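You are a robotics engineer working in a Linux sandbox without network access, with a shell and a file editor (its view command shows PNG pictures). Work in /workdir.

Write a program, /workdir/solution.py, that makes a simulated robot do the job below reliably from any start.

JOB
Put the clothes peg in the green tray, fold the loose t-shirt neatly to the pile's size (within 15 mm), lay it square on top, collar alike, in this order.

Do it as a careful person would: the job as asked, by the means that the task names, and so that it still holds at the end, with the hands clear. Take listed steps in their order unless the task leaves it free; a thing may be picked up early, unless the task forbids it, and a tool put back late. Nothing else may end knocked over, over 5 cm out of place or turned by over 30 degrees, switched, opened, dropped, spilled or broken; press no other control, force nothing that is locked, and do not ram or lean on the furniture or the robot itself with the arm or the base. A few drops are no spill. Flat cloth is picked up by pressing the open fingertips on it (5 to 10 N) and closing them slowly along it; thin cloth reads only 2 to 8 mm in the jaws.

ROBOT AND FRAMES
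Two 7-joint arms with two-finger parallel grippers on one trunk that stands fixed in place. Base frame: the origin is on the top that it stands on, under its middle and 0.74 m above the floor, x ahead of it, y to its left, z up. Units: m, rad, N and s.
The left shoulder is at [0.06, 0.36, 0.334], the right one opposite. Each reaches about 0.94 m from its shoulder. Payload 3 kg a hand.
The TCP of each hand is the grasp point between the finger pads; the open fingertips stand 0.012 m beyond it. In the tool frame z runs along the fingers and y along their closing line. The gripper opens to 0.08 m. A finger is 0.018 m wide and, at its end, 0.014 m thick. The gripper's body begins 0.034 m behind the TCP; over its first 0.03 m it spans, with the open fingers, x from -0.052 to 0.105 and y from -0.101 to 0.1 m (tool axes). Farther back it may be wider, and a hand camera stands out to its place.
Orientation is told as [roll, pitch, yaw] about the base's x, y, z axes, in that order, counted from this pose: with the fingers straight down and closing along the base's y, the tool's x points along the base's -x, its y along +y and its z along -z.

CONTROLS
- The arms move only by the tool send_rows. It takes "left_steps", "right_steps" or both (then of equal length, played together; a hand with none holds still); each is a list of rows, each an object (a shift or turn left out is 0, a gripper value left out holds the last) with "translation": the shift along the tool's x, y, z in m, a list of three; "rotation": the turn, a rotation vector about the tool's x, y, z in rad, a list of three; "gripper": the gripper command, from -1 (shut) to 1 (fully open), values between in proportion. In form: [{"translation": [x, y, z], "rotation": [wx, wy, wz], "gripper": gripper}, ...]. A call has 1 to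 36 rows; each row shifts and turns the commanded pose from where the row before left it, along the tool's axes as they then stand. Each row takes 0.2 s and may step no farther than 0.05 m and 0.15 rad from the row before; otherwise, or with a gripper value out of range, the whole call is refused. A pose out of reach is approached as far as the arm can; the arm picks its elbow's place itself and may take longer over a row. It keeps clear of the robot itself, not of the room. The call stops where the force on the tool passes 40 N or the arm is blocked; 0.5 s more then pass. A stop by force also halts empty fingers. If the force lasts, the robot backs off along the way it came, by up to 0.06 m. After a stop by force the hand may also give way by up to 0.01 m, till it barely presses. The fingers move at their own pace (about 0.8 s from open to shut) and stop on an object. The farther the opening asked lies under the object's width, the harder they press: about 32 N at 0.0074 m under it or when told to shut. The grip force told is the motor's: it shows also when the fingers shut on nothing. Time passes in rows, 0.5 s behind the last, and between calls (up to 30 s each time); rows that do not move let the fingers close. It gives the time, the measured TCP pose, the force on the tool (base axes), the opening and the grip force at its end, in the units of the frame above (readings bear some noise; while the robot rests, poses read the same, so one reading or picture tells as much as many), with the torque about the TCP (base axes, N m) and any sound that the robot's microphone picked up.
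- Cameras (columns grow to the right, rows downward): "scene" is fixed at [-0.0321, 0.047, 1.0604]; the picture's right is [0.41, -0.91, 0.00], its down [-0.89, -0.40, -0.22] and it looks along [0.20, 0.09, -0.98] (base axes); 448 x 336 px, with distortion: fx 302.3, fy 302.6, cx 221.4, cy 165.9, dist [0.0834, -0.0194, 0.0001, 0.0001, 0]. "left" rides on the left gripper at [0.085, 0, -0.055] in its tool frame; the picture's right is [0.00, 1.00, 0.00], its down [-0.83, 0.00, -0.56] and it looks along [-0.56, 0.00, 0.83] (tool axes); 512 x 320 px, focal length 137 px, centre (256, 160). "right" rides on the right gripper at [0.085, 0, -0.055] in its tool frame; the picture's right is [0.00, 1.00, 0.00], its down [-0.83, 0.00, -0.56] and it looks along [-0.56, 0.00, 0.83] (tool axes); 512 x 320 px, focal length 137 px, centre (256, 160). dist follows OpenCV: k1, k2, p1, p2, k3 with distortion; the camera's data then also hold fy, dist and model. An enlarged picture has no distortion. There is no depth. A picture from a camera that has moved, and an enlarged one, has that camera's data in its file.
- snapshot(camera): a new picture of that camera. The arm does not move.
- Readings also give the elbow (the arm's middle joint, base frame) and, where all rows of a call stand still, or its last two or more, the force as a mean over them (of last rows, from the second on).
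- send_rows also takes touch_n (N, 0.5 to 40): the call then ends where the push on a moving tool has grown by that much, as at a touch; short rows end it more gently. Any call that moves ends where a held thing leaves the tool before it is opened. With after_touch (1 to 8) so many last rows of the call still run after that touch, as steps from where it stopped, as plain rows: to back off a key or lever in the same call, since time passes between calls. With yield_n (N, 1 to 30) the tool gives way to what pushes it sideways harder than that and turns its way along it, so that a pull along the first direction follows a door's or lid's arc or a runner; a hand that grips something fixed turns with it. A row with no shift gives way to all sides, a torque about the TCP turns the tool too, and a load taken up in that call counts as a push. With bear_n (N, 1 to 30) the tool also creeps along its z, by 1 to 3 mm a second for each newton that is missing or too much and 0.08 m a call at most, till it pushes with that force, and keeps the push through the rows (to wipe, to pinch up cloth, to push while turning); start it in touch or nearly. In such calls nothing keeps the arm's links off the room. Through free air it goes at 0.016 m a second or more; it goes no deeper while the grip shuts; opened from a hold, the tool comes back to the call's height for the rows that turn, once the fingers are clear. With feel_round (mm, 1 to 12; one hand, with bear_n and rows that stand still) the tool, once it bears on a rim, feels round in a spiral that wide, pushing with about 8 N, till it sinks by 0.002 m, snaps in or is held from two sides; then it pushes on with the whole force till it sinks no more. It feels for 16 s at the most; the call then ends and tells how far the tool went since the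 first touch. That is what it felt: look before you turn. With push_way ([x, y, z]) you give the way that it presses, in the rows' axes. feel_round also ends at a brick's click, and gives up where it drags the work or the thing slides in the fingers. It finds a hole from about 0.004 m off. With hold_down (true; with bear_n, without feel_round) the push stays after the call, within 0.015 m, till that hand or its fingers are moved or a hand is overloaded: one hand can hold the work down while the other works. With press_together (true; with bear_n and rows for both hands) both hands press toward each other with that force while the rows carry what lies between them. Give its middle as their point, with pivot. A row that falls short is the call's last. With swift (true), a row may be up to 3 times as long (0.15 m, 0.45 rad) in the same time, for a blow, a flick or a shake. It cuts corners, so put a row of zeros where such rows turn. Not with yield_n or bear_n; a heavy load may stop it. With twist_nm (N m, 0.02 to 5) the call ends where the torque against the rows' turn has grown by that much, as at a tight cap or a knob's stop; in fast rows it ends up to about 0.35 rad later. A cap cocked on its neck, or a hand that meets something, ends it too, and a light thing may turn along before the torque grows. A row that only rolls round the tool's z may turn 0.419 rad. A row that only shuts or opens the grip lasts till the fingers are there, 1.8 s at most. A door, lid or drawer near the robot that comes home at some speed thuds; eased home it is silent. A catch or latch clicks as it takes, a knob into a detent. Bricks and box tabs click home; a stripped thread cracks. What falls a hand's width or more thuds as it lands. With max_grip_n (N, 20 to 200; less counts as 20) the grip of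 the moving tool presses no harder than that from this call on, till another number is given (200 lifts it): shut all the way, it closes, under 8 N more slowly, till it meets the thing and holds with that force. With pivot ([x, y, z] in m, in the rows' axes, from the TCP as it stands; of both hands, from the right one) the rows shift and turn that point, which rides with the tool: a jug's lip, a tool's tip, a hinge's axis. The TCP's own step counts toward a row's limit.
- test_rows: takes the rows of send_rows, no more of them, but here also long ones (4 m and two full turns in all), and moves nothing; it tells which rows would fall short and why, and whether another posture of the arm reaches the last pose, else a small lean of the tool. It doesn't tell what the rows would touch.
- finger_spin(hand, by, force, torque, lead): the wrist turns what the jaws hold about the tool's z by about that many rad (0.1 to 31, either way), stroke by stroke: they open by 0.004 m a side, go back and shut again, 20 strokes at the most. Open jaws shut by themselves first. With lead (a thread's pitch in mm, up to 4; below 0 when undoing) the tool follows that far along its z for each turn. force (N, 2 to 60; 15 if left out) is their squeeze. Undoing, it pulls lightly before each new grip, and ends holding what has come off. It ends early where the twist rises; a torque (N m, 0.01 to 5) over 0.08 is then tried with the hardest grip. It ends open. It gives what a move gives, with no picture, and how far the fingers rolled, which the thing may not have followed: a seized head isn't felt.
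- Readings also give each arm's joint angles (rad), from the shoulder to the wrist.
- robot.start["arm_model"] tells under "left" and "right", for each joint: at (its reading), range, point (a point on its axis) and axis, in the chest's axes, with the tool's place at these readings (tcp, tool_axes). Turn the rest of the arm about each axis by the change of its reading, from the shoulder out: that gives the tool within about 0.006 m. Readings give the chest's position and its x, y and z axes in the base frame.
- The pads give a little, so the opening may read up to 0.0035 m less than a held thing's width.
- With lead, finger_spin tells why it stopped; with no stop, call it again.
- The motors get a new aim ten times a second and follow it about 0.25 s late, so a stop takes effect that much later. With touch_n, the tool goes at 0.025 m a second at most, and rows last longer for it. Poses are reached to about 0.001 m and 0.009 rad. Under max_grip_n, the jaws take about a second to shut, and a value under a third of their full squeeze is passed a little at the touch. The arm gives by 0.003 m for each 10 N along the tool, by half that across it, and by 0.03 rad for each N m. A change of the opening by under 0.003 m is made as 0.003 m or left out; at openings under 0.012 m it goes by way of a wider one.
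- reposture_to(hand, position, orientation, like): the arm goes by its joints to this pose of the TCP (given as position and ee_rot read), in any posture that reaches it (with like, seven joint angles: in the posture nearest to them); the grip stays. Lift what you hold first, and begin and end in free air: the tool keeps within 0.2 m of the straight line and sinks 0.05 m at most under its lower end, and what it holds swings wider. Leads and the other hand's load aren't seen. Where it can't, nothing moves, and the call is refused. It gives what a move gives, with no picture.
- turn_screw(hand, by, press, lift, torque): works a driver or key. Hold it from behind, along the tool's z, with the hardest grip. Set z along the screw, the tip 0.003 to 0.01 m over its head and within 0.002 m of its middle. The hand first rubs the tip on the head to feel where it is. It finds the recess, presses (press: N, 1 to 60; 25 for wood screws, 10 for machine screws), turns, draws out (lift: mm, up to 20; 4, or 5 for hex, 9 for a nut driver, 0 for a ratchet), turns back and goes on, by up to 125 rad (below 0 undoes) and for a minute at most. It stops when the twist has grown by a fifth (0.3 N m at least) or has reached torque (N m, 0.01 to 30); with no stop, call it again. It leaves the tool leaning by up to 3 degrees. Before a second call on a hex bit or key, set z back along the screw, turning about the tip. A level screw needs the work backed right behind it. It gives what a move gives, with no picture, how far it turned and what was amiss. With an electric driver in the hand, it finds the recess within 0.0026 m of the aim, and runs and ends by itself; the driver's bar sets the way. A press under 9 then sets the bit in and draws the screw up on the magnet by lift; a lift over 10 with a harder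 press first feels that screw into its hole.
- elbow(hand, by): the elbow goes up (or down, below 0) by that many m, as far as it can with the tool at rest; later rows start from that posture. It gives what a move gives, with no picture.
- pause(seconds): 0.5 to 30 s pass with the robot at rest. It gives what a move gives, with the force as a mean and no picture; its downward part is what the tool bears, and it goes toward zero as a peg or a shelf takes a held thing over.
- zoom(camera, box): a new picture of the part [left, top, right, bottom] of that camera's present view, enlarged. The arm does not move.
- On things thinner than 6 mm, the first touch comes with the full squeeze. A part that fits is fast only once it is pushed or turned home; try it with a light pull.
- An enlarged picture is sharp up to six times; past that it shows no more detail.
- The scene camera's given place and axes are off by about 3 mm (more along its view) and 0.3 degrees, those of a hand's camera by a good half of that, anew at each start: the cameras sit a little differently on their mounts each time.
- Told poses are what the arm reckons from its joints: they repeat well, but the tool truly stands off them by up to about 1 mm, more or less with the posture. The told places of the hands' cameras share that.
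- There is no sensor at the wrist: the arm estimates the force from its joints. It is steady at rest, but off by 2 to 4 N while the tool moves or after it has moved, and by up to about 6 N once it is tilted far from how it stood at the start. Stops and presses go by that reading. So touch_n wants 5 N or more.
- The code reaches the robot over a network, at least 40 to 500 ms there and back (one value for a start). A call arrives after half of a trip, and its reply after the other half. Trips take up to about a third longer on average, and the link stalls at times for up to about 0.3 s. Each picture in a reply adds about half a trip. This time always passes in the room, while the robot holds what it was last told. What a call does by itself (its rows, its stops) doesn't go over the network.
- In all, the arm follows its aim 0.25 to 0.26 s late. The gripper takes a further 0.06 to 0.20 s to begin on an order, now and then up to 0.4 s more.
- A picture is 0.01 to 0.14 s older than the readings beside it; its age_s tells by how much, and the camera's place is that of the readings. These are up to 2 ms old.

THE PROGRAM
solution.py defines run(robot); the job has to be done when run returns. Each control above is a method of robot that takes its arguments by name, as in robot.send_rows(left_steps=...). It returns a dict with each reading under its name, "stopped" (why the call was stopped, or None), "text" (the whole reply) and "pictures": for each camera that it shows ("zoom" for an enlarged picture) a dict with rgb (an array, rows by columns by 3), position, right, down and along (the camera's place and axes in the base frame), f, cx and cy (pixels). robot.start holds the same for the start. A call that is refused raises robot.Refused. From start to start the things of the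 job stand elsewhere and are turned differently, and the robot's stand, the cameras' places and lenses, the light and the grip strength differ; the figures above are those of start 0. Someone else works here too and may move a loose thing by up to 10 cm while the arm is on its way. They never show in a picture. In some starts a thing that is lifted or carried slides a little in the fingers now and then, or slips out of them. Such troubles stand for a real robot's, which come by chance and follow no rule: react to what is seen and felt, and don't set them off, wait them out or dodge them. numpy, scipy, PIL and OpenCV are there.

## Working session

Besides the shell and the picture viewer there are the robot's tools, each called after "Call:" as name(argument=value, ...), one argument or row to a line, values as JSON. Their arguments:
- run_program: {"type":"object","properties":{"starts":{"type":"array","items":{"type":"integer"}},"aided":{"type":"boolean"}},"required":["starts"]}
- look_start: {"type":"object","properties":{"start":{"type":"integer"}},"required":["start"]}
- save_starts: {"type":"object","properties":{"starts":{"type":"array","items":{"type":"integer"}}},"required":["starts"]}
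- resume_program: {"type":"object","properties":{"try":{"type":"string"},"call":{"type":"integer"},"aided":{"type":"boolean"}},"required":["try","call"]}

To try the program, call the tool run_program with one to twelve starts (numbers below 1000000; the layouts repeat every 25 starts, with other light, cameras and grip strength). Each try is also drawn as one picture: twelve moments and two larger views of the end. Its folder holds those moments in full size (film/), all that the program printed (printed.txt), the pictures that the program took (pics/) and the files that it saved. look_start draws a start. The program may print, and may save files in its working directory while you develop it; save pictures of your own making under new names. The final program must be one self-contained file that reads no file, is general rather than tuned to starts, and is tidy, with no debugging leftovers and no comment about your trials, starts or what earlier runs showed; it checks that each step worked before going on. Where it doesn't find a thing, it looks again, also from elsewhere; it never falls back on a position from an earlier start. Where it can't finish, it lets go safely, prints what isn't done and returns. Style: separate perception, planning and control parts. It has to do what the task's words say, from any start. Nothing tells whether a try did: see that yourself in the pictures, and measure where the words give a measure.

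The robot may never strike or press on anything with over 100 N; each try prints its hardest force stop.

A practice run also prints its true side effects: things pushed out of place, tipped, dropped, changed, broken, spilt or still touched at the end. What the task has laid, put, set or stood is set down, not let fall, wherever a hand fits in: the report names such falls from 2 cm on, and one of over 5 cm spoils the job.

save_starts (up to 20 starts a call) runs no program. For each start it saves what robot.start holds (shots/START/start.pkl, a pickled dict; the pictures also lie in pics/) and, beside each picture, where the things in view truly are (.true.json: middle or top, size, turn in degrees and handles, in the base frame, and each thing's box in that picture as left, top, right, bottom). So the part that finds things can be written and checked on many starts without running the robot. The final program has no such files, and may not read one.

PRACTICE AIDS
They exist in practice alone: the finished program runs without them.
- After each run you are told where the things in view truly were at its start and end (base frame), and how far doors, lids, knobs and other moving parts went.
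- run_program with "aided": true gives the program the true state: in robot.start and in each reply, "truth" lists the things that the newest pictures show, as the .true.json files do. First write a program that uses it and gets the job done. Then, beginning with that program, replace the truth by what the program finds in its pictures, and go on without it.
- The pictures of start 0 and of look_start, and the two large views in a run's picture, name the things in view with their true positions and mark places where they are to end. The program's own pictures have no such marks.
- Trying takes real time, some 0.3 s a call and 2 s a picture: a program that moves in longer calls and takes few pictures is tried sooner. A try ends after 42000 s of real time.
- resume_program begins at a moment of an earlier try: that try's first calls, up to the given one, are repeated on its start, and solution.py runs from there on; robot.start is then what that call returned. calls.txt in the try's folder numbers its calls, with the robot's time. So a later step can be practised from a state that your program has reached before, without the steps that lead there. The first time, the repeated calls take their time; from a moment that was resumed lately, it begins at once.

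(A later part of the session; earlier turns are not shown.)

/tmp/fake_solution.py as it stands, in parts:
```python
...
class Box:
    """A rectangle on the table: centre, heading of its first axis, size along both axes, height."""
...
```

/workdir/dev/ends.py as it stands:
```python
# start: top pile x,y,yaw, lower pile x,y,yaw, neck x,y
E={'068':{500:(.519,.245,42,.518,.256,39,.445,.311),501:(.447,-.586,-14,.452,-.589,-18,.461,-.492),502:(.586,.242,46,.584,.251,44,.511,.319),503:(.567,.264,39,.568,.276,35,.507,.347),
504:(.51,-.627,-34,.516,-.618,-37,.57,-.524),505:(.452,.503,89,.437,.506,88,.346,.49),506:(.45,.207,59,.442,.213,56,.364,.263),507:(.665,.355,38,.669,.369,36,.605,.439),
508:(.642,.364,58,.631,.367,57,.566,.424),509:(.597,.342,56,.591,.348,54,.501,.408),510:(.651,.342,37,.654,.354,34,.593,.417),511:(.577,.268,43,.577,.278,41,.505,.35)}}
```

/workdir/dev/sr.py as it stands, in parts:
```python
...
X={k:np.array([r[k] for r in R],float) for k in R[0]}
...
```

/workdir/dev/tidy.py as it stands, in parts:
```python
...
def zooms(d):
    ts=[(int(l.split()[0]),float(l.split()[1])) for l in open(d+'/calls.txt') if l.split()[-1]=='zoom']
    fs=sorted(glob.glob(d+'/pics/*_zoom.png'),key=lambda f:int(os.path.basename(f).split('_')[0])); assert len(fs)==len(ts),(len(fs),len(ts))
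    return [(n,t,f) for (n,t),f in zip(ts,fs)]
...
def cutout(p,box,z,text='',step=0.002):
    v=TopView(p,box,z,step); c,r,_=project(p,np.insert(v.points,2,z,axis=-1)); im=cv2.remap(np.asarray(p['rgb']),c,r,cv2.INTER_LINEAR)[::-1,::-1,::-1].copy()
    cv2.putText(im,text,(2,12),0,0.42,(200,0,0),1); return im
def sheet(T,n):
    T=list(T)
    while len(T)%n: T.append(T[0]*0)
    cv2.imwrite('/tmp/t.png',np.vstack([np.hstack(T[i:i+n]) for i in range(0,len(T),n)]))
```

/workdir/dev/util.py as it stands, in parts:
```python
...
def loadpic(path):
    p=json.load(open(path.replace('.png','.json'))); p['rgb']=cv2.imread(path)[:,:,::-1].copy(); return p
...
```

```bash
cd /workdir; cat src/30_cloth.py src/60_control.py
```

```text
# ================================================================ perception: the loose shirt

BODY_WIDTH, SHIRT_LENGTH, UNFURLED_AREA, LARGEST_FOLD = 0.318, 0.43, 0.087, (0.231, 0.189)
COLLAR_TIPS = 0.004  # they stand out by this much
TOP_WIDENING = 0.016  # the side folds unroll by this much when they are turned over
Corner = collections.namedtuple("Corner", "point inward angle")


def hidden_by(box, view, picture, z):
    """The part of a top view at height z that a box covers in the picture."""
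    eye = np.asarray(picture["position"])
    corners = np.vstack([eye[:2] + (box.corners() - eye[:2]) * (eye[2] - z) / (eye[2] - h) for h in (0, box.height)])
    cells = (view.area.local(corners) + view.area.size / 2) / view.step
    mask = np.zeros(view.seen.shape, "u1")
    return cv2.fillConvexPoly(mask, cv2.convexHull(cells[:, ::-1].round().astype("i4")), 1) > 0


def find_cloth(picture, spot, room, z=0.004):
    """The largest patch of cloth on the table that is not the pile, or None."""
    view = TopView(picture, around(spot, 0.96), z)
    hidden = view.grown(hidden_by(room.pile, view, picture, z) | hidden_by(room.tray, view, picture, z), 0.008)
    plain = (view.warmth > CLOTH_WARMTH) & ~hidden & (room.table.gap(view.points) < 0.012)
    blobs = view.blobs(view.opened(view.closed(plain, 0.004), 0.003), 0.004)
    return Cloth(view, blobs[0], plain) if blobs else None


class Cloth:
    """The outline of a patch of cloth, running anticlockwise, and what can be told from it."""

    def __init__(self, view, mask, plain):
        self.area, self.step = view.area, view.step
        self.outline = ndimage.gaussian_filter1d(view.outline(mask), 1.0, axis=0, mode="wrap")
        self.centre, self.size = view.points[mask].mean(0), mask.sum() * view.step ** 2
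        if (left_of(self.outline - self.centre) * np.roll(self.outline - self.centre, -1, 0)).sum() < 0:
            self.outline = self.outline[::-1]
        self.whole = not (view.grown(mask, 0.006) & ~view.seen).any()
        self.shows_print = (view.opened(mask & ~plain, 0.004).sum() * view.step ** 2) > 3e-4
        inside, outside = ndimage.distance_transform_edt(mask), ndimage.distance_transform_edt(~mask)
        self.depths = (inside - outside).astype("f4") * view.step

    def depth(self, points):
        """How far points lie inside the outline; below 0 outside."""
        cells = (self.area.local(points) + self.area.size / 2) / self.step
        depths = ndimage.map_coordinates(self.depths, cells.reshape(-1, 2).T, order=1, mode="nearest")
        return depths.reshape(cells.shape[:-1])

    def farthest(self, way):
        return self.outline[np.argmax(self.outline @ way)]

    def corners(self, widest=2.45):
        span = round(0.03 / self.step)
        before, after = (np.roll(self.outline, shift, 0) - self.outline for shift in (span, -span))
        angles = (heading(before) - heading(after)) % (2 * math.pi)
        sharpest = (angles == ndimage.minimum_filter1d(angles, span + 1, mode="wrap")) & (angles < widest)
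        return [Corner(self.outline[i], direction(heading(after[i]) + angles[i] / 2), angles[i])
                for i in np.flatnonzero(sharpest)]

    def hem(self):
        """The two corners between which a straight edge of the body's width runs, with square sides; or None."""
        found = []
        for a, b in itertools.permutations([corner.point for corner in self.corners()], 2):
            side = np.linspace(0.02, 0.17, 10)[:, None] * unit(left_of(b - a))
            misfit = np.abs(self.depth(np.vstack([np.linspace(a, b, 20), a + side, b + side]))).mean()
            if 0.8 < dist(a, b) / BODY_WIDTH < 1.1 and misfit < 0.014 and self.size > UNFURLED_AREA:
                found.append((misfit, a, b))
        return min(found, key=lambda option: option[0])[1:] if found else None


class Shape:
    """An outline measured along an axis that runs from the hem toward the collar; across is to its left."""

    def __init__(self, outline, origin, angle):
        self.outline, self.frame = outline, Box(origin, angle, (0, 0))
        self.along, self.across = self.frame.local(outline).T

    def at(self, along, across):
        return self.frame.world([along, across])

    def edge(self, side, low, high):
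        """Where one long edge lies across the axis, at even steps between two places along it."""
        near = np.abs(self.along - np.linspace(low, high, 9)[:, None]) < 0.004
        return side * np.where(near, side * self.across, 0).max(1)

    def middle(self, low, high):
        return (self.edge(1, low, high) + self.edge(-1, low, high)) / 2

    def width(self, low, high):
        return self.edge(1, low, high) - self.edge(-1, low, high)

    def end(self, side, low, high):
        """Where one end lies along the axis, at even steps between two places across it."""
        near = np.abs(self.across - np.linspace(low, high, 9)[:, None]) < 0.004
        return side * np.where(near, side * self.along, -1).max(1)

    def neck(self, side=1):
        """The middle between the two tips of the collar at one end, along and across."""
        tips = [np.argmax(np.where(np.abs(self.across - 0.055 * sign) < 0.04,
                                   side * self.along + 0.2 * sign * self.across, -1)) for sign in (1, -1)]
        return self.along[tips].mean(), self.across[tips].mean()

    def centred(self, low, high):
        """The same cloth, measured along the middle between its long edges and from its near end on."""
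        slope, offset = np.polyfit(np.linspace(low, high, 9), self.middle(low, high), 1)
        turned = Shape(self.outline, self.at(0, offset), self.frame.angle + math.atan(slope))
        return Shape(self.outline, turned.at(np.median(turned.end(-1, -0.07, 0.07)), 0), turned.frame.angle)


def spread_shape(cloth, hem):
    shape = Shape(cloth.outline, (hem[0] + hem[1]) / 2, heading(hem[1] - hem[0]) + math.pi / 2).centred(0.03, 0.21)
    along, across = shape.neck()
    return Shape(cloth.outline, shape.frame.centre, shape.frame.angle + np.clip(across / max(along, 0.2), -0.05, 0.05))


def lies_flat(shape, tolerance):
    """Whether the body shows its full width and length, straight, with the shoulders out."""
    length, off_middle = shape.neck()
    sides = [np.abs(side * shape.edge(side, 0.03, 0.2) - BODY_WIDTH / 2).mean() for side in (1, -1)]
    shoulders = [side * shape.edge(side, 0.27, 0.34).mean() for side in (1, -1)]
    return (abs(length - SHIRT_LENGTH) < 0.6 * tolerance and abs(off_middle) < tolerance and max(sides) < tolerance
            and min(shoulders) > BODY_WIDTH / 2 - tolerance
            and shape.width(0.03, 0.2).mean() > BODY_WIDTH - 0.8 * tolerance)


def strip_fault(strip, width):
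    """By how much (m) a shirt with its sides folded in misses the width, straight edges or a collar in the middle."""
    length, off_middle = strip.neck()
    upper = strip.width(0.22, length - 0.05) + TOP_WIDENING
    return max(abs(np.ptp(strip.across) + 0.005 - width), np.abs(upper - width).max(), 0.8 * abs(off_middle),
               0.5 * abs(length - SHIRT_LENGTH))


def package_fault(package, length, width):
    """By how much (m) a folded shirt misses the size, a square fold or a collar in the middle."""
    return max(abs(np.ptp(package.across) + 0.002 - width), 0.7 * abs(package.along.max() - length),
               0.7 * np.ptp(package.end(-1, -0.07, 0.07)), 0.7 * abs(package.neck()[1]))


def stack_fault(picture, pile):
    """By how much (m) the shirt on the pile stands out over its edges or has its print off the middle."""
    view = TopView(picture, around(pile.centre, 0.5, pile.angle), pile.height + 0.014)
    plain = view.warmth > CLOTH_WARMTH
    blob = nearest_blob(view, view.blobs(view.opened(plain, 0.003), 0.01), pile.centre)
    prints = [] if blob is None else view.blobs(view.opened(blob & ~plain, 0.008), 0.0015)
    if not prints:
        return 1.0
    over = (np.abs(view.local[blob]) - pile.size / 2).max()
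    misfit = np.abs(np.ptp(view.local[blob], axis=0) - pile.size - (COLLAR_TIPS, 0)).max()
    return max(over, misfit, 0.7 * abs(view.local[prints[0]][:, 1].mean()))


def fresh_corners(cloth, tried):
    """The corners, first those that are sharp and far from some points."""
    return sorted(cloth.corners(2.7), key=lambda corner: 0.02 * corner.angle - dist(tried, corner.point).min())


def hem_near(cloth, points):
    """The corners of a hem that was put down at two points, in the outline's order; or None."""
    a, b = (min((corner.point for corner in cloth.corners(2.7)), key=functools.partial(dist, point))
            for point in points)
    if dist([a, b], points).max() > 0.07 or not 0.75 < dist(a, b) / BODY_WIDTH < 1.15:
        return None
    return (a, b) if (cloth.centre - a) @ left_of(b - a) > 0 else (b, a)


def outer_corners(cloth, shape):
    """The corners of a laid-out shirt that stand farthest out toward its sleeves."""
    return [max(cloth.corners(2.7), key=lambda corner: shape.frame.local(corner.point) @ [0.45, side])
            for side in (1, -1)]


def tail_corner(cloth, drawn):
    """The last tip of cloth that has been drawn out in a direction."""
    tip = cloth.farthest(-drawn)
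    corners = [corner for corner in cloth.corners(2.3) if (corner.point - tip) @ drawn < 0.025]
    return min(corners, key=lambda corner: corner.angle * 0.02 + corner.point @ drawn,
               default=Corner(tip, drawn, math.pi))


def sleeve_tips(cloth, held):
    """For a shirt that was laid down by two points across its body: the deepest corner and the held one far from it."""
    corners = cloth.corners(2.7)
    down = unit(left_of(held[1] - held[0]))
    down = down * np.sign((cloth.centre - held[0]) @ down)
    anchor = max(held, key=lambda point: dist(point, cloth.farthest(down)))
    way = down + 0.8 * unit(sum(held) - 2 * anchor)
    near = min(corners, key=lambda corner: dist(corner.point, anchor) + 0.01 * corner.angle)
    deep = [corner for corner in corners if (corner.point - anchor) @ down > 0.12] or corners
    return near, max(deep, key=lambda corner: corner.point @ way - 0.02 * corner.angle)


# ================================================================ control

CLEAR_HEIGHT, THIN_HOLD, FIRM_GRIP, DRAG_PRESS = 0.2, 0.0016, 12.0, 8.0


class Hands:
    """Moves the two arms; every move is rehearsed first and checked afterwards."""

    def __init__(self, robot, planner):
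        self.robot, self.planner, self.reading = robot, planner, robot.start
        self.told_shut = dict.fromkeys(HANDS, False)

    def call(self, control, **arguments):
        try:
            reply = getattr(self.robot, control)(**arguments)
        except self.robot.Refused as refusal:
            raise NoRoom(f"the robot refused {control}") from refusal
        if "left_position" in reply:
            self.reading = reply
        return reply

    def send(self, rows, **options):
        for hand in rows:
            if "gripper" in rows[hand][-1]:
                self.told_shut[hand] = rows[hand][-1]["gripper"] == -1
        return self.call("send_rows", **{hand + "_steps": rows[hand] for hand in rows}, **options)

    def joints(self, hands=HANDS):
        return {hand: np.array(self.reading[hand + "_joint angles"]) for hand in hands}

    def pose(self, hand):
        now = np.r_[self.reading[hand + "_position"], self.reading[hand + "_ee_rot"]]
        now[:3] += lean_shift(tool_axes(now[3:]))
        now[5] = self.planner.arms[hand].yaw_of(self.joints()[hand], now[5])
        return now

    def opening(self, hand):
        return self.reading[hand + "_gripper_width"]

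    def holds(self, hand):
        return self.told_shut[hand] and self.opening(hand) > 0.0007

    def play(self, paths, step=0.045, opening=None, **options):
        """Sends rows through the waypoints. Returns whether the hands got to the last one."""
        paths = {hand: np.vstack([self.pose(hand), path]) for hand, path in paths.items()}
        counts, rows = steps_needed(paths.values(), step, 0.105), {}
        grip = {} if opening is None else {"gripper": 2 * opening / FULL_OPENING - 1}
        tracks = {hand: cut(path, counts) for hand, path in paths.items()}
        for hand, track in tracks.items():
            axes = tool_axes(track[:, 3:])
            shifts = np.einsum("nji,nj->ni", axes[:-1], np.diff(track[:, :3] - lean_shift(axes), axis=0))
            turns = Rotation.from_matrix(axes[:-1].swapaxes(1, 2) @ axes[1:]).as_rotvec()
            rows[hand] = [{"translation": s.tolist(), "rotation": t.tolist(), **grip} for s, t in zip(shifts, turns)]
        for first in range(0, counts.sum(), 36):
            last = min(first + 36, counts.sum())
            reply = self.send({hand: rows[hand][first:last] for hand in rows}, **options)
            if reply["stopped"] or any(dist(self.pose(hand)[:3], tracks[hand][last, :3]) > 0.012 for hand in rows):
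                return False
        return True

    def move(self, paths, slack, least=-0.02, **options):
        """Like play, after bending the hands' angles so that the arms stay clear."""
        paths = {hand: [self.pose(hand), *path] for hand, path in paths.items()}
        route, spare = self.planner.route(self.joints(), paths, [RIGID, *slack])
        if spare < least:
            raise NoRoom("there is no room for the arms to make a move")
        return self.play({hand: path[1:] for hand, path in route.items()}, **options)

    def set_opening(self, hands, opening):
        self.send(dict.fromkeys(hands, [{"gripper": 2 * opening / FULL_OPENING - 1}]))

    def reposture(self, hand, posture):
        goal = self.planner.arms[hand].pose_at(posture)
        tcp = goal[:3] - lean_shift(tool_axes(goal[3:]))
        try:
            self.call("reposture_to", hand=hand, position=tcp.tolist(), orientation=wrap(goal[3:]).tolist(),
                      like=posture.tolist())
        except NoRoom:
            return False
        return np.abs(self.joints()[hand] - posture).max() < 0.5 and dist(self.pose(hand)[:3], goal[:3]) < 0.02

    def swing(self, hand, posture):
        """Takes one arm to a posture by its joints: at once, in two halves, or else by rows along that way."""
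        halfway = (self.joints()[hand] + posture) / 2
        if self.reposture(hand, posture) or all(self.reposture(hand, stop) for stop in (halfway, posture)):
            return True
        path = self.planner.swing_path(hand, self.joints()[hand], posture)
        track = cut(np.array([[self.pose(hand), *path]]), [2] * len(path))
        spare = self.planner.rehearse(self.joints(), {hand: track})[0]
        return (spare - np.minimum(spare[0] - 0.004, 0)).min() > -0.008 and self.play({hand: path})

    def go_to(self, goals):
        """Brings the arms into the given postures through free air; draws them back first where no way is free."""
        barred, leasts = [], [0.0, -0.004, -0.012, -0.02]
        while leasts and len(barred) < 16:
            swings = self.planner.transit(self.joints(), goals, barred, leasts[0])
            if swings is None:
                del leasts[0]
                for hand in goals:
                    self.draw_back(hand, max(self.pose(hand)[2], 0.28), 0.09)
                continue
            for hand, posture in swings:
                before = self.joints()
                if not self.swing(hand, posture):
                    barred.append((hand, before, posture))
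                    break
            else:
                return
        raise NoRoom("the arms found no free way")

    def draw_back(self, hand, height, wanted):
        path = self.planner.way_out(self.joints(), hand, self.pose(hand), height, wanted)
        path = path[dist(path, self.pose(hand)) > 0.005]
        if len(path):
            self.play({hand: path})

    def rise(self, hands=HANDS):
        for hand in hands:
            if self.pose(hand)[2] < CLEAR_HEIGHT - 0.03:
                self.draw_back(hand, CLEAR_HEIGHT, COMFORT)

    def picture(self, hand, spot, radius):
        """A sharp picture of a round part of the table from where the hand is."""
        wide = self.call("snapshot", camera=hand)["pictures"][hand]
        box = window(wide, spot, radius)
        return self.call("zoom", camera=hand, box=box)["pictures"]["zoom"] if box else wide

    def look(self, spot, radius, holder=None, highest=0.48):
        """Brings a free hand over a spot, the other one out of the way unless it is the holder, and takes a picture."""
        free = [hand for hand in HANDS if hand != holder]
        staying = self.joints([holder] if holder else [])
        hand, posture = self.planner.viewpoint(spot, min(0.03 + 1.45 * radius, highest), free, staying)
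        self.rise(free)
        idle = {other: self.planner.park(other, spot, posture[None]) for other in free if other != hand}
        self.go_to({**idle, hand: posture})
        return self.picture(hand, spot, radius)

    def hover(self, route, idle):
        """Brings the hands to the first waypoints of a route and the idle arms to their postures."""
        self.rise(list(route) + [hand for hand in idle if not self.holds(hand)])
        free = {hand: posture for hand, posture in idle.items() if not self.holds(hand)}
        self.go_to({**free, **{hand: self.planner.arms[hand].posture(path[0]) for hand, path in route.items()}})
        for hand, path in route.items():
            path[:, 5] += 2 * math.pi * round((self.pose(hand)[5] - path[0, 5]) / (2 * math.pi))

    def descend(self, route, opening, **options):
        """Goes down from the start of a route to where it takes hold. Returns whether the hands got there."""
        return (self.play({hand: [path[1]] for hand, path in route.items()}, opening=opening)
                and self.play({hand: [path[2]] for hand, path in route.items()}, step=0.015, **options))

    def shut(self, sweeps, thickness=0.0):
        """Closes the fingers slowly while each hand goes that far along their line.

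        Returns the hands that hold nothing, or nothing of that thickness."""
        grips = np.linspace(2 * max(map(self.opening, sweeps)) / FULL_OPENING - 1, -1, 5)[1:]
        rows = {hand: [{"translation": [0, sweep / len(grips), 1e-4], "gripper": grip} for grip in grips]
                + [{"gripper": -1}] for hand, sweep in sweeps.items()}
        if self.send(rows)["stopped"] or any(self.reading[hand + "_grasp_force"] < FIRM_GRIP for hand in sweeps):
            self.set_opening(sweeps, 0)
        return [hand for hand in sweeps if not self.holds(hand) or self.opening(hand) < thickness]

    def pinch(self, route, move):
        """Presses the open fingertips on the cloth where a route takes hold and closes them along it.

        A hand that has caught too little tries again, a little farther in."""
        starts = {hand: move.pinch_start(path[2]) for hand, path in route.items()}
        near_things = any(self.planner.room.fixed_gap(path[2, :2]) < 0.09 for path in route.values())
        care = {"touch_n": 20} if near_things else {}
        if not self.descend({hand: [*path[:2], starts[hand][0]] for hand, path in route.items()}, BITE, **care):
            raise Trouble("the fingers did not get down to the shirt")
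        thin = self.shut({hand: sweep for hand, (_, sweep) in starts.items()}, max(move.thickness, THIN_HOLD))
        for again, thickness in ((1, THIN_HOLD), (2, 0.0)):
            if thin:
                goals = {hand: starts[hand][0] + again * np.r_[0.004 * move.inward, -0.0005, 0, 0, 0] for hand in thin}
                self.set_opening(thin, 0.016)
                self.play({hand: [raised(self.pose(hand), goal[2] + 0.025)] for hand, goal in goals.items()})
                self.play({hand: [raised(goal, goal[2] + 0.025)] * 2 + [goal] for hand, goal in goals.items()},
                          step=0.013, opening=BITE)
                thin = self.shut({hand: starts[hand][1] for hand in thin}, thickness)
        if thin:
            raise Trouble("the fingers got no hold of the shirt")

    def carry(self, paths, step):
        if not self.play(paths, step=step) or not all(self.holds(hand) for hand in paths):
            raise Trouble("what was carried did not get to its place")

    def let_go(self, move, route):
        """Opens a little, slides the fingers off what they held and lifts them to the route's last waypoints."""
        self.set_opening(list(route), move.release)
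        if move.wipe.any():
            self.play({hand: [path[-2]] for hand, path in route.items()}, step=0.015)
        self.play({hand: [*(self.pose(hand) + move.retreat), path[-1]] for hand, path in route.items()})

    def take(self, moves, **choice):
        """Takes hold of the cloth for one of the moves. Returns that move and its route."""
        move, route, idle = self.planner.choose(moves, **choice)
        empty = {hand: path for hand, path in route.items() if not self.holds(hand)}
        self.hover(empty, idle)
        self.pinch(empty, move)
        return move, route

    def refit(self, move, route=None):
        """The route of a move whose hold has been taken, fitted to how the arms really stand."""
        paths, slack = move.in_full()
        paths = {hand: np.vstack([self.pose(hand), path[3:]]) for hand, path in (route or paths).items()}
        fits = []
        for freedom in (0.3, 0.5, 0.7) if route else (1.0, 1.0, 1.0):
            if all(spare < 0.002 for _, spare in fits):
                fits.append(self.planner.route(self.joints(), paths, freedom * np.array([RIGID, *slack[3:]])))
        route, spare = max(fits, key=lambda fit: fit[1])
        if spare < min(-0.02, self.planner.spare(self.joints())[-1] - 0.002):
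            raise NoRoom("there is no room for the arms to make a move")
        return {hand: path[1:] for hand, path in route.items()}

    def lay(self, move, route=None):
        """Goes on with a move whose hold has been taken, and lets go."""
        route = self.refit(move, route)
        self.carry({hand: path[:-2 - move.landing] for hand, path in route.items()}, move.step)
        if move.landing:
            self.call("pause", seconds=0.5)
            self.carry({hand: path[-2 - move.landing:-2] for hand, path in route.items()}, move.step)
        self.let_go(move, route)

    def handle(self, moves, **choice):
        """Makes one of the moves with the cloth from taking hold to letting go. Returns that move."""
        move, route = self.take(moves, **choice)
        self.lay(move, route)
        return move

    def drag(self, route, idle, opening, load=0.0):
        """Bears down lightly with the open fingertips and slides what lies under them, with a load that high on it."""
        self.hover(route, idle)
        (hand, path), = route.items()
        if self.play({hand: [path[1], raised(path[2], path[2, 2] + 0.012 + load)]}, step=0.03, opening=opening):
            self.play({hand: [path[2]]}, step=0.002, touch_n=5)
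        now = self.pose(hand)
        down = -tool_axes(now[3:])[2]
        stops = [raised(stop, now[2]) for stop in path[3:-2]]
        self.play({hand: [now] * 3 + stops}, step=0.012, bear_n=DRAG_PRESS, push_way=down.tolist())
        self.rise()

    def push(self, route, idle):
        """Lowers the open fingers beside a thing and slides it before them."""
        self.hover(route, idle)
        if self.descend(route, 0.065, touch_n=12):
            self.play({hand: path[3:-2] for hand, path in route.items()}, step=0.02)
        self.rise()

    def set_down(self, spot):
        """Lowers whatever the hands still hold, near a spot if it hangs high, then opens and lifts them."""
        high = [hand for hand in HANDS if self.holds(hand) and self.pose(hand)[2] > 0.06]
        for hand in HANDS:
            if hand not in high:
                self.set_opening([hand], 0.035)
                self.rise([hand])
        try:
            if len(high) == 1 and self.pose(high[0])[2] > 0.16:
                hand, now = high[0], self.pose(high[0])
                path = np.array([pose(spot, now[2], now[5]), pose(spot, 0.1, now[5])])
                busy = self.planner.arms[hand].easy_posture(path)
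                self.go_to({OTHER[hand]: self.planner.park(OTHER[hand], spot, busy)})
                self.move({hand: path}, [ALOFT, ALOFT])
            if high:
                self.move({hand: [pose(self.pose(hand)[:2], self.planner.room.level(self.pose(hand)[:2]) + 0.035,
                                       self.pose(hand)[5])] for hand in high}, [LEANING])
        except NoRoom:
            pass
        if high:
            self.set_opening(high, 0.035)
        self.rise()
```

```bash
cd /workdir/dev; cat sd.py; cat sr.py; ls -la /tmp/sd.pkl; cat ev.py; cat tidy.py; nproc
```

```text
from lib import *
import re
D=[]
for d in sorted(sum([glob.glob(f'/workdir/runs/{r}_start*') for r in '061 062 063 064 067'.split()],[])):
    if not os.path.exists(d+'/looks.pkl'): continue
    by={L['n']:(L,f) for L,f in looks_of(d) if L['stage']!='stack'}
    def cloth(n): L,f=by[n]; return find_cloth(loadpic(f),L['spot'],room_of(L),L['z'])
    k=None; last={}
    for l in open(d+'/calllog.txt'):
        m=re.match(r'\s+(left|right) p=(\[.*?\]) rot=(\[.*?\]) F=(\[.*?\]) w=(\S+)',l)
        if m:
            last[m[1]]=(eval(m[2]),eval(m[3]),float(m[5]))
            if k is not None and 'shut' in rec and float(m[5])<0.013: rec['end'][m[1]]=last[m[1]]
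        m=re.match(r'\[(\d+) \d+m\] (.*)',l)
        if not m: continue
        n,t=int(m[1]),m[2]
        if t.startswith('flat? True') and n in by: c=cloth(n); sh=flat=spread_shape(c,c.hem()); k=0; rec={}; n0=n
        elif k is None: continue
        elif t.startswith('!') or 'STOPPED' in t and 'left the' in t: k=None
        elif t.startswith('choose ['): rec={'tries':dict(left=0,right=0),'end':{}}
        elif t.startswith('shut'):
            rec['shut']=dict(last)
            for h in eval(t[5:]): rec['tries'][h]+=1
        elif t.startswith('shape') and n in by:
            after=Shape(cloth(n).outline,flat.frame.centre,flat.frame.angle)
            D.append(dict(run=d[-12:],k=k,frame=(flat.frame.centre,flat.frame.angle),before=sh.outline,after=after.outline,pics=(by[n0][1],by[n][1]),truth=(by[n0][0]['truth'],by[n][0]['truth']),**rec)); sh=after; k=1 if k==0 else None; rec={}; n0=n
pickle.dump(D,open('/tmp/sd.pkl','wb')); print(len(D))
from lib import *
D=pickle.load(open('/tmp/sd.pkl','rb')); R=[]
for r in D:
    s=1-2*r['k']; b,a=Shape(r['before'],*r['frame']),Shape(r['after'],*r['frame']); F=b.frame
    loc=lambda x:F.local((np.array(x[0])+lean_shift(tool_axes(x[1])))[:2])*[1,s]
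    h=max(HANDS,key=lambda h:loc(r['shut'][h])[0]); g,e=loc(r['shut'][h]),loc(r['end'][h]); line=(g[1]+e[1])/2
    lean=lambda x:(tool_axes(x[1])[:2,2]@turn_2d(F.angle))*[1,s]
    tw=lambda x:s*wrap(x[1][2]-F.angle,math.pi)
    o=OTHER[h]; g2,e2=loc(r['shut'][o]),loc(r['end'][o]); E=lambda sh,lo,hi,s=s:1000*s*sh.edge(s,lo,hi).mean()
    R.append(dict(y=E(a,.31,.38)-1000*line,y2=E(a,.22,.30)-1000*line,yh=E(a,.015,.05)-500*(g2[1]+e2[1]),k=r['k'],line=1000*line,ga=1000*g[0],gc=1000*g[1],w=1000*r['shut'][h][2],wend=1000*r['end'][h][2],tries=r['tries'][h],
      body=E(b,.15,.21),e24=E(b,.22,.26),e28=E(b,.26,.30),e31=E(b,.30,.33),e35=E(b,.33,.365),e38=E(b,.365,.395),emax=1000*(s*b.across).max(),area=E(b,.22,.39),
      sh13=1000*b.end(1,s*.11,s*.15).mean(),L=1000*b.neck()[0],tw0=tw(r['shut'][h]),tw1=tw(r['end'][h]),atw=abs(tw(r['shut'][h])),la0=lean(r['shut'][h])[0],lc0=lean(r['shut'][h])[1],la1=lean(r['end'][h])[0],lc1=lean(r['end'][h])[1],dlc=lean(r['end'][h])[1]-lean(r['shut'][h])[1],
      shift=1000*s*(a.neck()[1]-b.neck()[1])))
X={k:np.array([r[k] for r in R],float) for k in R[0]}
if __name__=='__main__':
  for y in ('y','y2','yh'):
    print(y,X[y].mean().round(1),X[y].std().round(1),' '.join(f'{k}:{np.corrcoef(X[k],X[y])[0,1]:.2f}' for k in X if k[0]!='y'))
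    use=[]
    for _ in range(5):
        def loo(ks):
            A=np.c_[np.ones(len(R)),np.array([X[k] for k in ks]).T]; H=A@np.linalg.pinv(A); return np.std((X[y]-H@X[y])/(1-np.diag(H))),np.linalg.pinv(A)@X[y]
        k=min((k for k in X if k[0]!='y' and k!='shift' and k not in use),key=lambda k:loo(use+[k])[0]); use.append(k); print('   ',use,*loo(use))
-rw-r--r-- 1 agent agent 1585436 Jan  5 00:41 /tmp/sd.pkl
from lib import *
from ends import E
run=sys.argv[1]; T=[]; mm=lambda *v:' '.join('%4d'%round(1000*x) for x in v)
for s,e in E[run].items():
    pile=Box(e[:2],math.radians(e[2]+90),(.229,.189),.042)
    fs=sorted(glob.glob(f'/workdir/runs/{run}_start{s}/pics/*_zoom.png'),key=lambda f:int(os.path.basename(f).split('_')[0]))[-9:]
    f=[f for f in fs if dist(loadpic(f)['position'][:2],pile.centre)<0.16 and project(loadpic(f),np.c_[pile.corners(),[.05]*4])[2].all()][-1]; p=loadpic(f)
    v=TopView(p,around(pile.centre,.32,pile.angle),.056,0.001); plain=v.warmth>CLOTH_WARMTH; b=nearest_blob(v,v.blobs(v.opened(plain,.003),.01),pile.centre); P=v.local[b]
    print(s,'size',mm(*np.ptp(P,axis=0)),'minrect',mm(*box_around(P).size),'over fold/collar/right/left',mm(-P[:,0].min()-.1145,P[:,0].max()-.1145,-P[:,1].min()-.0945,P[:,1].max()-.0945),'neck',mm(*pile.local(e[6:])),'cam',mm(*pile.local(p['position'][:2]),p['position'][2]))
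    c,r,_=project(p,np.insert(v.points,2,.056,axis=-1)); im=cv2.remap(np.asarray(p['rgb']),c,r,cv2.INTER_LINEAR)[::-1,::-1,::-1].copy()
    cv2.rectangle(im,(160-95,160-115),(160+94,160+114),(255,0,0),1); cv2.putText(im,str(s),(3,16),0,0.6,(0,0,255),2); T.append(im)
while len(T)%4: T.append(T[0]*0)
cv2.imwrite('/tmp/t.png',np.vstack([np.hstack(T[i:i+4]) for i in range(0,len(T),4)]))
from lib import *
import re
def zooms(d):
    ts=[(int(l.split()[0]),float(l.split()[1])) for l in open(d+'/calls.txt') if l.split()[-1]=='zoom']
    fs=sorted(glob.glob(d+'/pics/*_zoom.png'),key=lambda f:int(os.path.basename(f).split('_')[0])); assert len(fs)==len(ts),(len(fs),len(ts))
    return [(n,t,f) for (n,t),f in zip(ts,fs)]
def setbacks(d): return [(float(m[1]),m[2]) for m in re.finditer(r'after (\d+) s: (.*)\.',open(d+'/printed.txt').read())]
def aim(p,z=0):
    r,c=p['rgb'].shape[:2]; ray=np.array(p['along'])+(c/2-p['cx'])/p['f']*np.array(p['right'])+(r/2-p['cy'])/p['f']*np.array(p['down'])
    return np.array(p['position'][:2])
def blob_at(p,z,spot=None):
    spot=aim(p) if spot is None else spot; v=TopView(p,around(spot,.9),z); plain=v.warmth>CLOTH_WARMTH
    b=nearest_blob(v,v.blobs(v.opened(v.closed(plain,.004),.003),.015),spot); return b is not None and Cloth(v,b,plain)
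def cutout(p,box,z,text='',step=0.002):
    v=TopView(p,box,z,step); c,r,_=project(p,np.insert(v.points,2,z,axis=-1)); im=cv2.remap(np.asarray(p['rgb']),c,r,cv2.INTER_LINEAR)[::-1,::-1,::-1].copy()
    cv2.putText(im,text,(2,12),0,0.42,(200,0,0),1); return im
def sheet(T,n):
    T=list(T)
    while len(T)%n: T.append(T[0]*0)
    cv2.imwrite('/tmp/t.png',np.vstack([np.hstack(T[i:i+n]) for i in range(0,len(T),n)]))
2
```

```bash
cd /workdir/runs; for d in 068_*; do echo "== $d $(wc -l < $d/calls.txt)"; cat $d/printed.txt | cut -c1-110; done; ls -d *start*24 *start*49 *start*74 *start*99 2>/dev/null
```

```text
== 068_start500 864
Setback after 528 s: the sides were not folded in neatly.
Setback after 846 s: the sides were not folded in neatly.
Setback after 954 s: the fingers did not get down to the shirt.
Setback after 1223 s: the sides were not folded in neatly.
== 068_start501 1232
Setback after 361 s: the fingers got no hold of the shirt.
Setback after 392 s: the arms found no free way.
Setback after 1023 s: the t-shirt does not lie square on the pile.
Setback after 1437 s: the t-shirt was not folded across neatly.
Setback after 1975 s: the t-shirt does not lie square on the pile.
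== 068_start502 307
== 068_start503 1042
Setback after 469 s: the fingers did not get down to the shirt.
Setback after 532 s: the first side was not folded in straight.
Setback after 688 s: the sides were not folded in neatly.
Setback after 1102 s: there is no room for the arms to make a move.
Setback after 1114 s: there is no room for the arms to make a move.
Setback after 1122 s: there is no room for the arms to make a move.
Setback after 1131 s: a fold could not be made.
Setback after 1314 s: the sides were not folded in neatly.
Setback after 1634 s: the sides were not folded in neatly.
== 068_start504 625
Setback after 75 s: what was carried did not get to its place.
Setback after 1027 s: the t-shirt could not be laid flat.
== 068_start505 1338
Setback after 389 s: the sides were not folded in neatly.
Setback after 475 s: there is no room for the arms to make a move.
Setback after 1199 s: the t-shirt does not lie square on the pile.
Setback after 1839 s: the t-shirt does not lie square on the pile.
Setback after 1886 s: the fingers got no hold of the shirt.
Setback after 1940 s: the fingers got no hold of the shirt.
Setback after 1999 s: the fingers got no hold of the shirt.
Setback after 2003 s: the t-shirt could not be taken off the pile again.
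Setback after 2062 s: the fingers got no hold of the shirt.
== 068_start506 270
== 068_start507 283
== 068_start508 242
== 068_start509 1006
Setback after 74 s: the fingers got no hold of the peg.
Setback after 452 s: the t-shirt was not folded across neatly.
Setback after 933 s: the sides were not folded in neatly.
Setback after 1352 s: the fingers did not get down to the shirt.
Setback after 1585 s: the t-shirt does not lie square on the pile.
== 068_start510 814
Setback after 659 s: what was carried did not get to its place.
Setback after 681 s: a fold could not be made.
Setback after 1189 s: the sides were not folded in neatly.
Setback after 1701 s: there is no room for the arms to make a move.
== 068_start511 614
Setback after 342 s: the t-shirt was not folded across neatly.
Setback after 746 s: the sides were not folded in neatly.
030_start224
047_start24
047_start49
047_start74
048_start24
048_start49
062_start124
063_start249
064_start324
067_start424
```

```bash
cd /workdir/runs; ls 068_start500; ls 068_start500/film | head -20; head -5 068_start500/calls.txt; for s in 500 503 506 509 510; do echo == $s; grep -v -E ' (send_rows|snapshot|zoom|reposture_to|pause)$' 068_start$s/calls.txt | head; done; awk '$2>935 && $2<965' 068_start500/calls.txt
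```

```text
calls.txt
film
film.png
pics
printed.txt
solution.py
00_0s.png
01_58s.png
02_108s.png
03_176s.png
04_274s.png
05_463s.png
06_725s.png
07_899s.png
08_1111s.png
09_1372s.png
10_1692s.png
11_2012s.png
1 1.8 s send_rows
2 4.9 s reposture_to
3 5.2 s snapshot
4 9.0 s reposture_to
5 9.3 s snapshot
== 500
== 503
== 506
== 509
== 510
394 941.5 s send_rows
395 942.6 s send_rows
396 945.8 s reposture_to
397 946.0 s snapshot
398 946.3 s zoom
399 949.6 s reposture_to
400 951.3 s send_rows
401 953.8 s send_rows
402 955.3 s send_rows
403 957.0 s send_rows
404 959.5 s reposture_to
405 961.8 s send_rows
406 962.9 s send_rows
407 964.2 s send_rows
```

```bash
cd /workdir/dev; export OMP_NUM_THREADS=1; cat > sq.py <<'E'
from sr import *
import collections
G=collections.defaultdict(list)
for d,r in zip(D,R): G[d['run'],d['k']].append(r)
for y in ('y','yh'):
    mu={k:np.mean([r[y] for r in R if r['k']==k]) for k in (0,1)}
    P=np.array([(a[y]-mu[k],b[y]-mu[k]) for (_,k),v in G.items() for a,b in zip(v,v[1:])])
    print(y,mu,len(P),np.corrcoef(P.T)[0,1].round(2),P.std(0).round(1))
for k in ('tw0','tw1','la0','lc0','la1','lc1'): print(k,np.percentile(X[k],[5,25,50,75,95]).round(2),np.corrcoef(X[k],X['y'])[0,1].round(2))
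E
python sq.py; python sr.py | cut -c1-220
```

```text
y {0: np.float64(-9.530425910736417), 1: np.float64(-7.399531738445676)} 40 -0.02 [7.4 6.6]
yh {0: np.float64(3.29503441157133), 1: np.float64(-1.6188401675735964)} 40 0.27 [4.8 3.9]
tw0 [-0.79 -0.53 -0.03  0.    0.23] 0.38
tw1 [-0.76 -0.55 -0.05  0.    0.23] 0.34
la0 [-0.36 -0.27 -0.1   0.    0.2 ] 0.18
lc0 [-0.01  0.    0.01  0.18  0.27] -0.26
la1 [-0.35 -0.2  -0.06  0.    0.13] 0.21
lc1 [-0.05 -0.01  0.01  0.12  0.27] -0.26
y -8.5 6.9 k:0.15 line:-0.27 ga:0.04 gc:-0.04 w:-0.17 wend:-0.13 tries:0.19 body:-0.07 e24:-0.23 e28:-0.19 e31:-0.03 e35:0.12 e38:0.20 emax:0.07 area:-0.02 sh13:0.25 L:0.28 tw0:0.38 tw1:0.34 atw:-0.30 la0:0.18 lc0:-0.26 
    ['tw0'] 6.52492415780724 [-6.92   7.383]
    ['tw0', 'sh13'] 6.241268240395633 [-166.854    8.002    0.406]
    ['tw0', 'sh13', 'w'] 6.081269782586998 [-156.424    8.744    0.394   -1.414]
    ['tw0', 'sh13', 'w', 'e28'] 5.865906691974784 [-121.385    8.507    0.379   -2.028   -0.136]
    ['tw0', 'sh13', 'w', 'e28', 'emax'] 5.461364993885862 [-52.713   8.923   0.189  -2.124  -0.354   0.237]
y2 -8.4 5.5 k:-0.07 line:-0.17 ga:0.15 gc:-0.09 w:-0.20 wend:-0.12 tries:0.21 body:0.07 e24:-0.25 e28:-0.24 e31:-0.07 e35:0.06 e38:0.12 emax:0.00 area:-0.09 sh13:0.20 L:0.19 tw0:0.13 tw1:0.10 atw:-0.18 la0:-0.06 lc0:-0.1
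    ['e24'] 5.436157196445725 [23.504 -0.19 ]
    ['e24', 'tries'] 5.228140856593789 [27.852 -0.25   5.153]
    ['e24', 'tries', 'w'] 5.14927352360484 [38.541 -0.281  4.    -1.044]
    ['e24', 'tries', 'w', 'atw'] 5.040083097783183 [43.317 -0.294  3.77  -1.322 -4.441]
    ['e24', 'tries', 'w', 'atw', 'k'] 4.856166432804081 [45.911 -0.289  3.865 -1.513 -7.928 -3.464]
yh 0.8 5.5 k:-0.44 line:0.36 ga:0.11 gc:-0.08 w:-0.07 wend:0.03 tries:0.00 body:0.07 e24:-0.28 e28:-0.22 e31:-0.04 e35:-0.02 e38:0.06 emax:-0.04 area:-0.12 sh13:0.16 L:0.07 tw0:-0.19 tw1:-0.13 atw:0.13 la0:-0.36 lc0:0.15
    ['k'] 5.0455656786785354 [ 3.295 -4.914]
    ['k', 'e24'] 4.884311037029277 [36.043 -4.722 -0.196]
    ['k', 'e24', 'w'] 4.845520244398872 [44.376 -4.716 -0.228 -0.746]
    ['k', 'e24', 'w', 'atw'] 4.780017749560858 [48.823 -6.34  -0.235 -1.015 -4.65 ]
    ['k', 'e24', 'w', 'atw', 'la1'] 4.703613333338623 [49.517 -5.285 -0.248 -0.9   -6.052 -9.895]
```

```bash
cd /workdir/dev; export OMP_NUM_THREADS=1; cat > gd.py <<'E'
from tidy import *
T=[]
for s,t in ((500,954),(503,469),(509,1352),(510,659)):
    d=f'/workdir/runs/068_start{s}'; Z=zooms(d); i=max(i for i,z in enumerate(Z) if z[1]<t)
    print(s,[l.strip() for l in open(d+'/calls.txt') if Z[i][1]-8<float(l.split()[1])<t+4])
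    for n,tt,f in Z[i-1:i+2]:
        p=loadpic(f); T.append(cutout(p,Box((0.4,0),0,(0.8,1.1)),0.004,f'{s} {tt}',0.0025)); print('  ',n,tt,np.round(p['position'],3))
sheet(T,3)
E
python gd.py
```

```text
500 ['394 941.5 s send_rows', '395 942.6 s send_rows', '396 945.8 s reposture_to', '397 946.0 s snapshot', '398 946.3 s zoom', '399 949.6 s reposture_to', '400 951.3 s send_rows', '401 953.8 s send_rows', '402 955.3 s send_rows', '403 957.0 s send_rows']
   388 920.1 [0.288 0.136 0.554]
   398 946.3 [0.318 0.208 0.379]
   412 973.3 [0.372 0.062 0.554]
503 ['183 449.6 s reposture_to', '184 449.8 s snapshot', '185 450.0 s zoom', '186 452.6 s reposture_to', '187 453.9 s reposture_to', '188 454.0 s snapshot', '189 454.2 s zoom', '190 463.0 s reposture_to', '191 466.0 s reposture_to', '192 467.3 s send_rows', '193 469.1 s send_rows', '194 470.5 s send_rows', '195 472.1 s send_rows']
   185 450.0 [0.344 0.125 0.554]
   189 454.2 [0.304 0.393 0.351]
   201 482.6 [0.365 0.082 0.51 ]
509 ['558 1321.8 s send_rows', '559 1322.8 s send_rows', '560 1326.7 s reposture_to', '561 1329.5 s reposture_to', '562 1329.6 s snapshot', '563 1329.7 s zoom', '564 1342.5 s reposture_to', '565 1346.5 s reposture_to', '566 1348.4 s reposture_to', '567 1350.4 s send_rows', '568 1352.5 s send_rows', '569 1353.8 s send_rows', '570 1355.8 s send_rows']
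   547 1303.9 [0.355 0.116 0.51 ]
   563 1329.7 [0.329 0.146 0.481]
   577 1369.6 [0.228 0.068 0.394]
510 ['267 622.6 s reposture_to', '268 625.3 s reposture_to', '269 625.5 s snapshot', '270 625.9 s zoom', '271 642.6 s reposture_to', '272 646.2 s reposture_to', '273 648.5 s reposture_to', '274 650.2 s send_rows', '275 652.7 s send_rows', '276 654.4 s send_rows', '277 659.3 s send_rows', '278 660.6 s send_rows', '279 662.5 s send_rows']
   254 590.6 [0.367 0.124 0.51 ]
   270 625.9 [0.336 0.149 0.481]
   287 678.8 [0.256 0.047 0.394]
```

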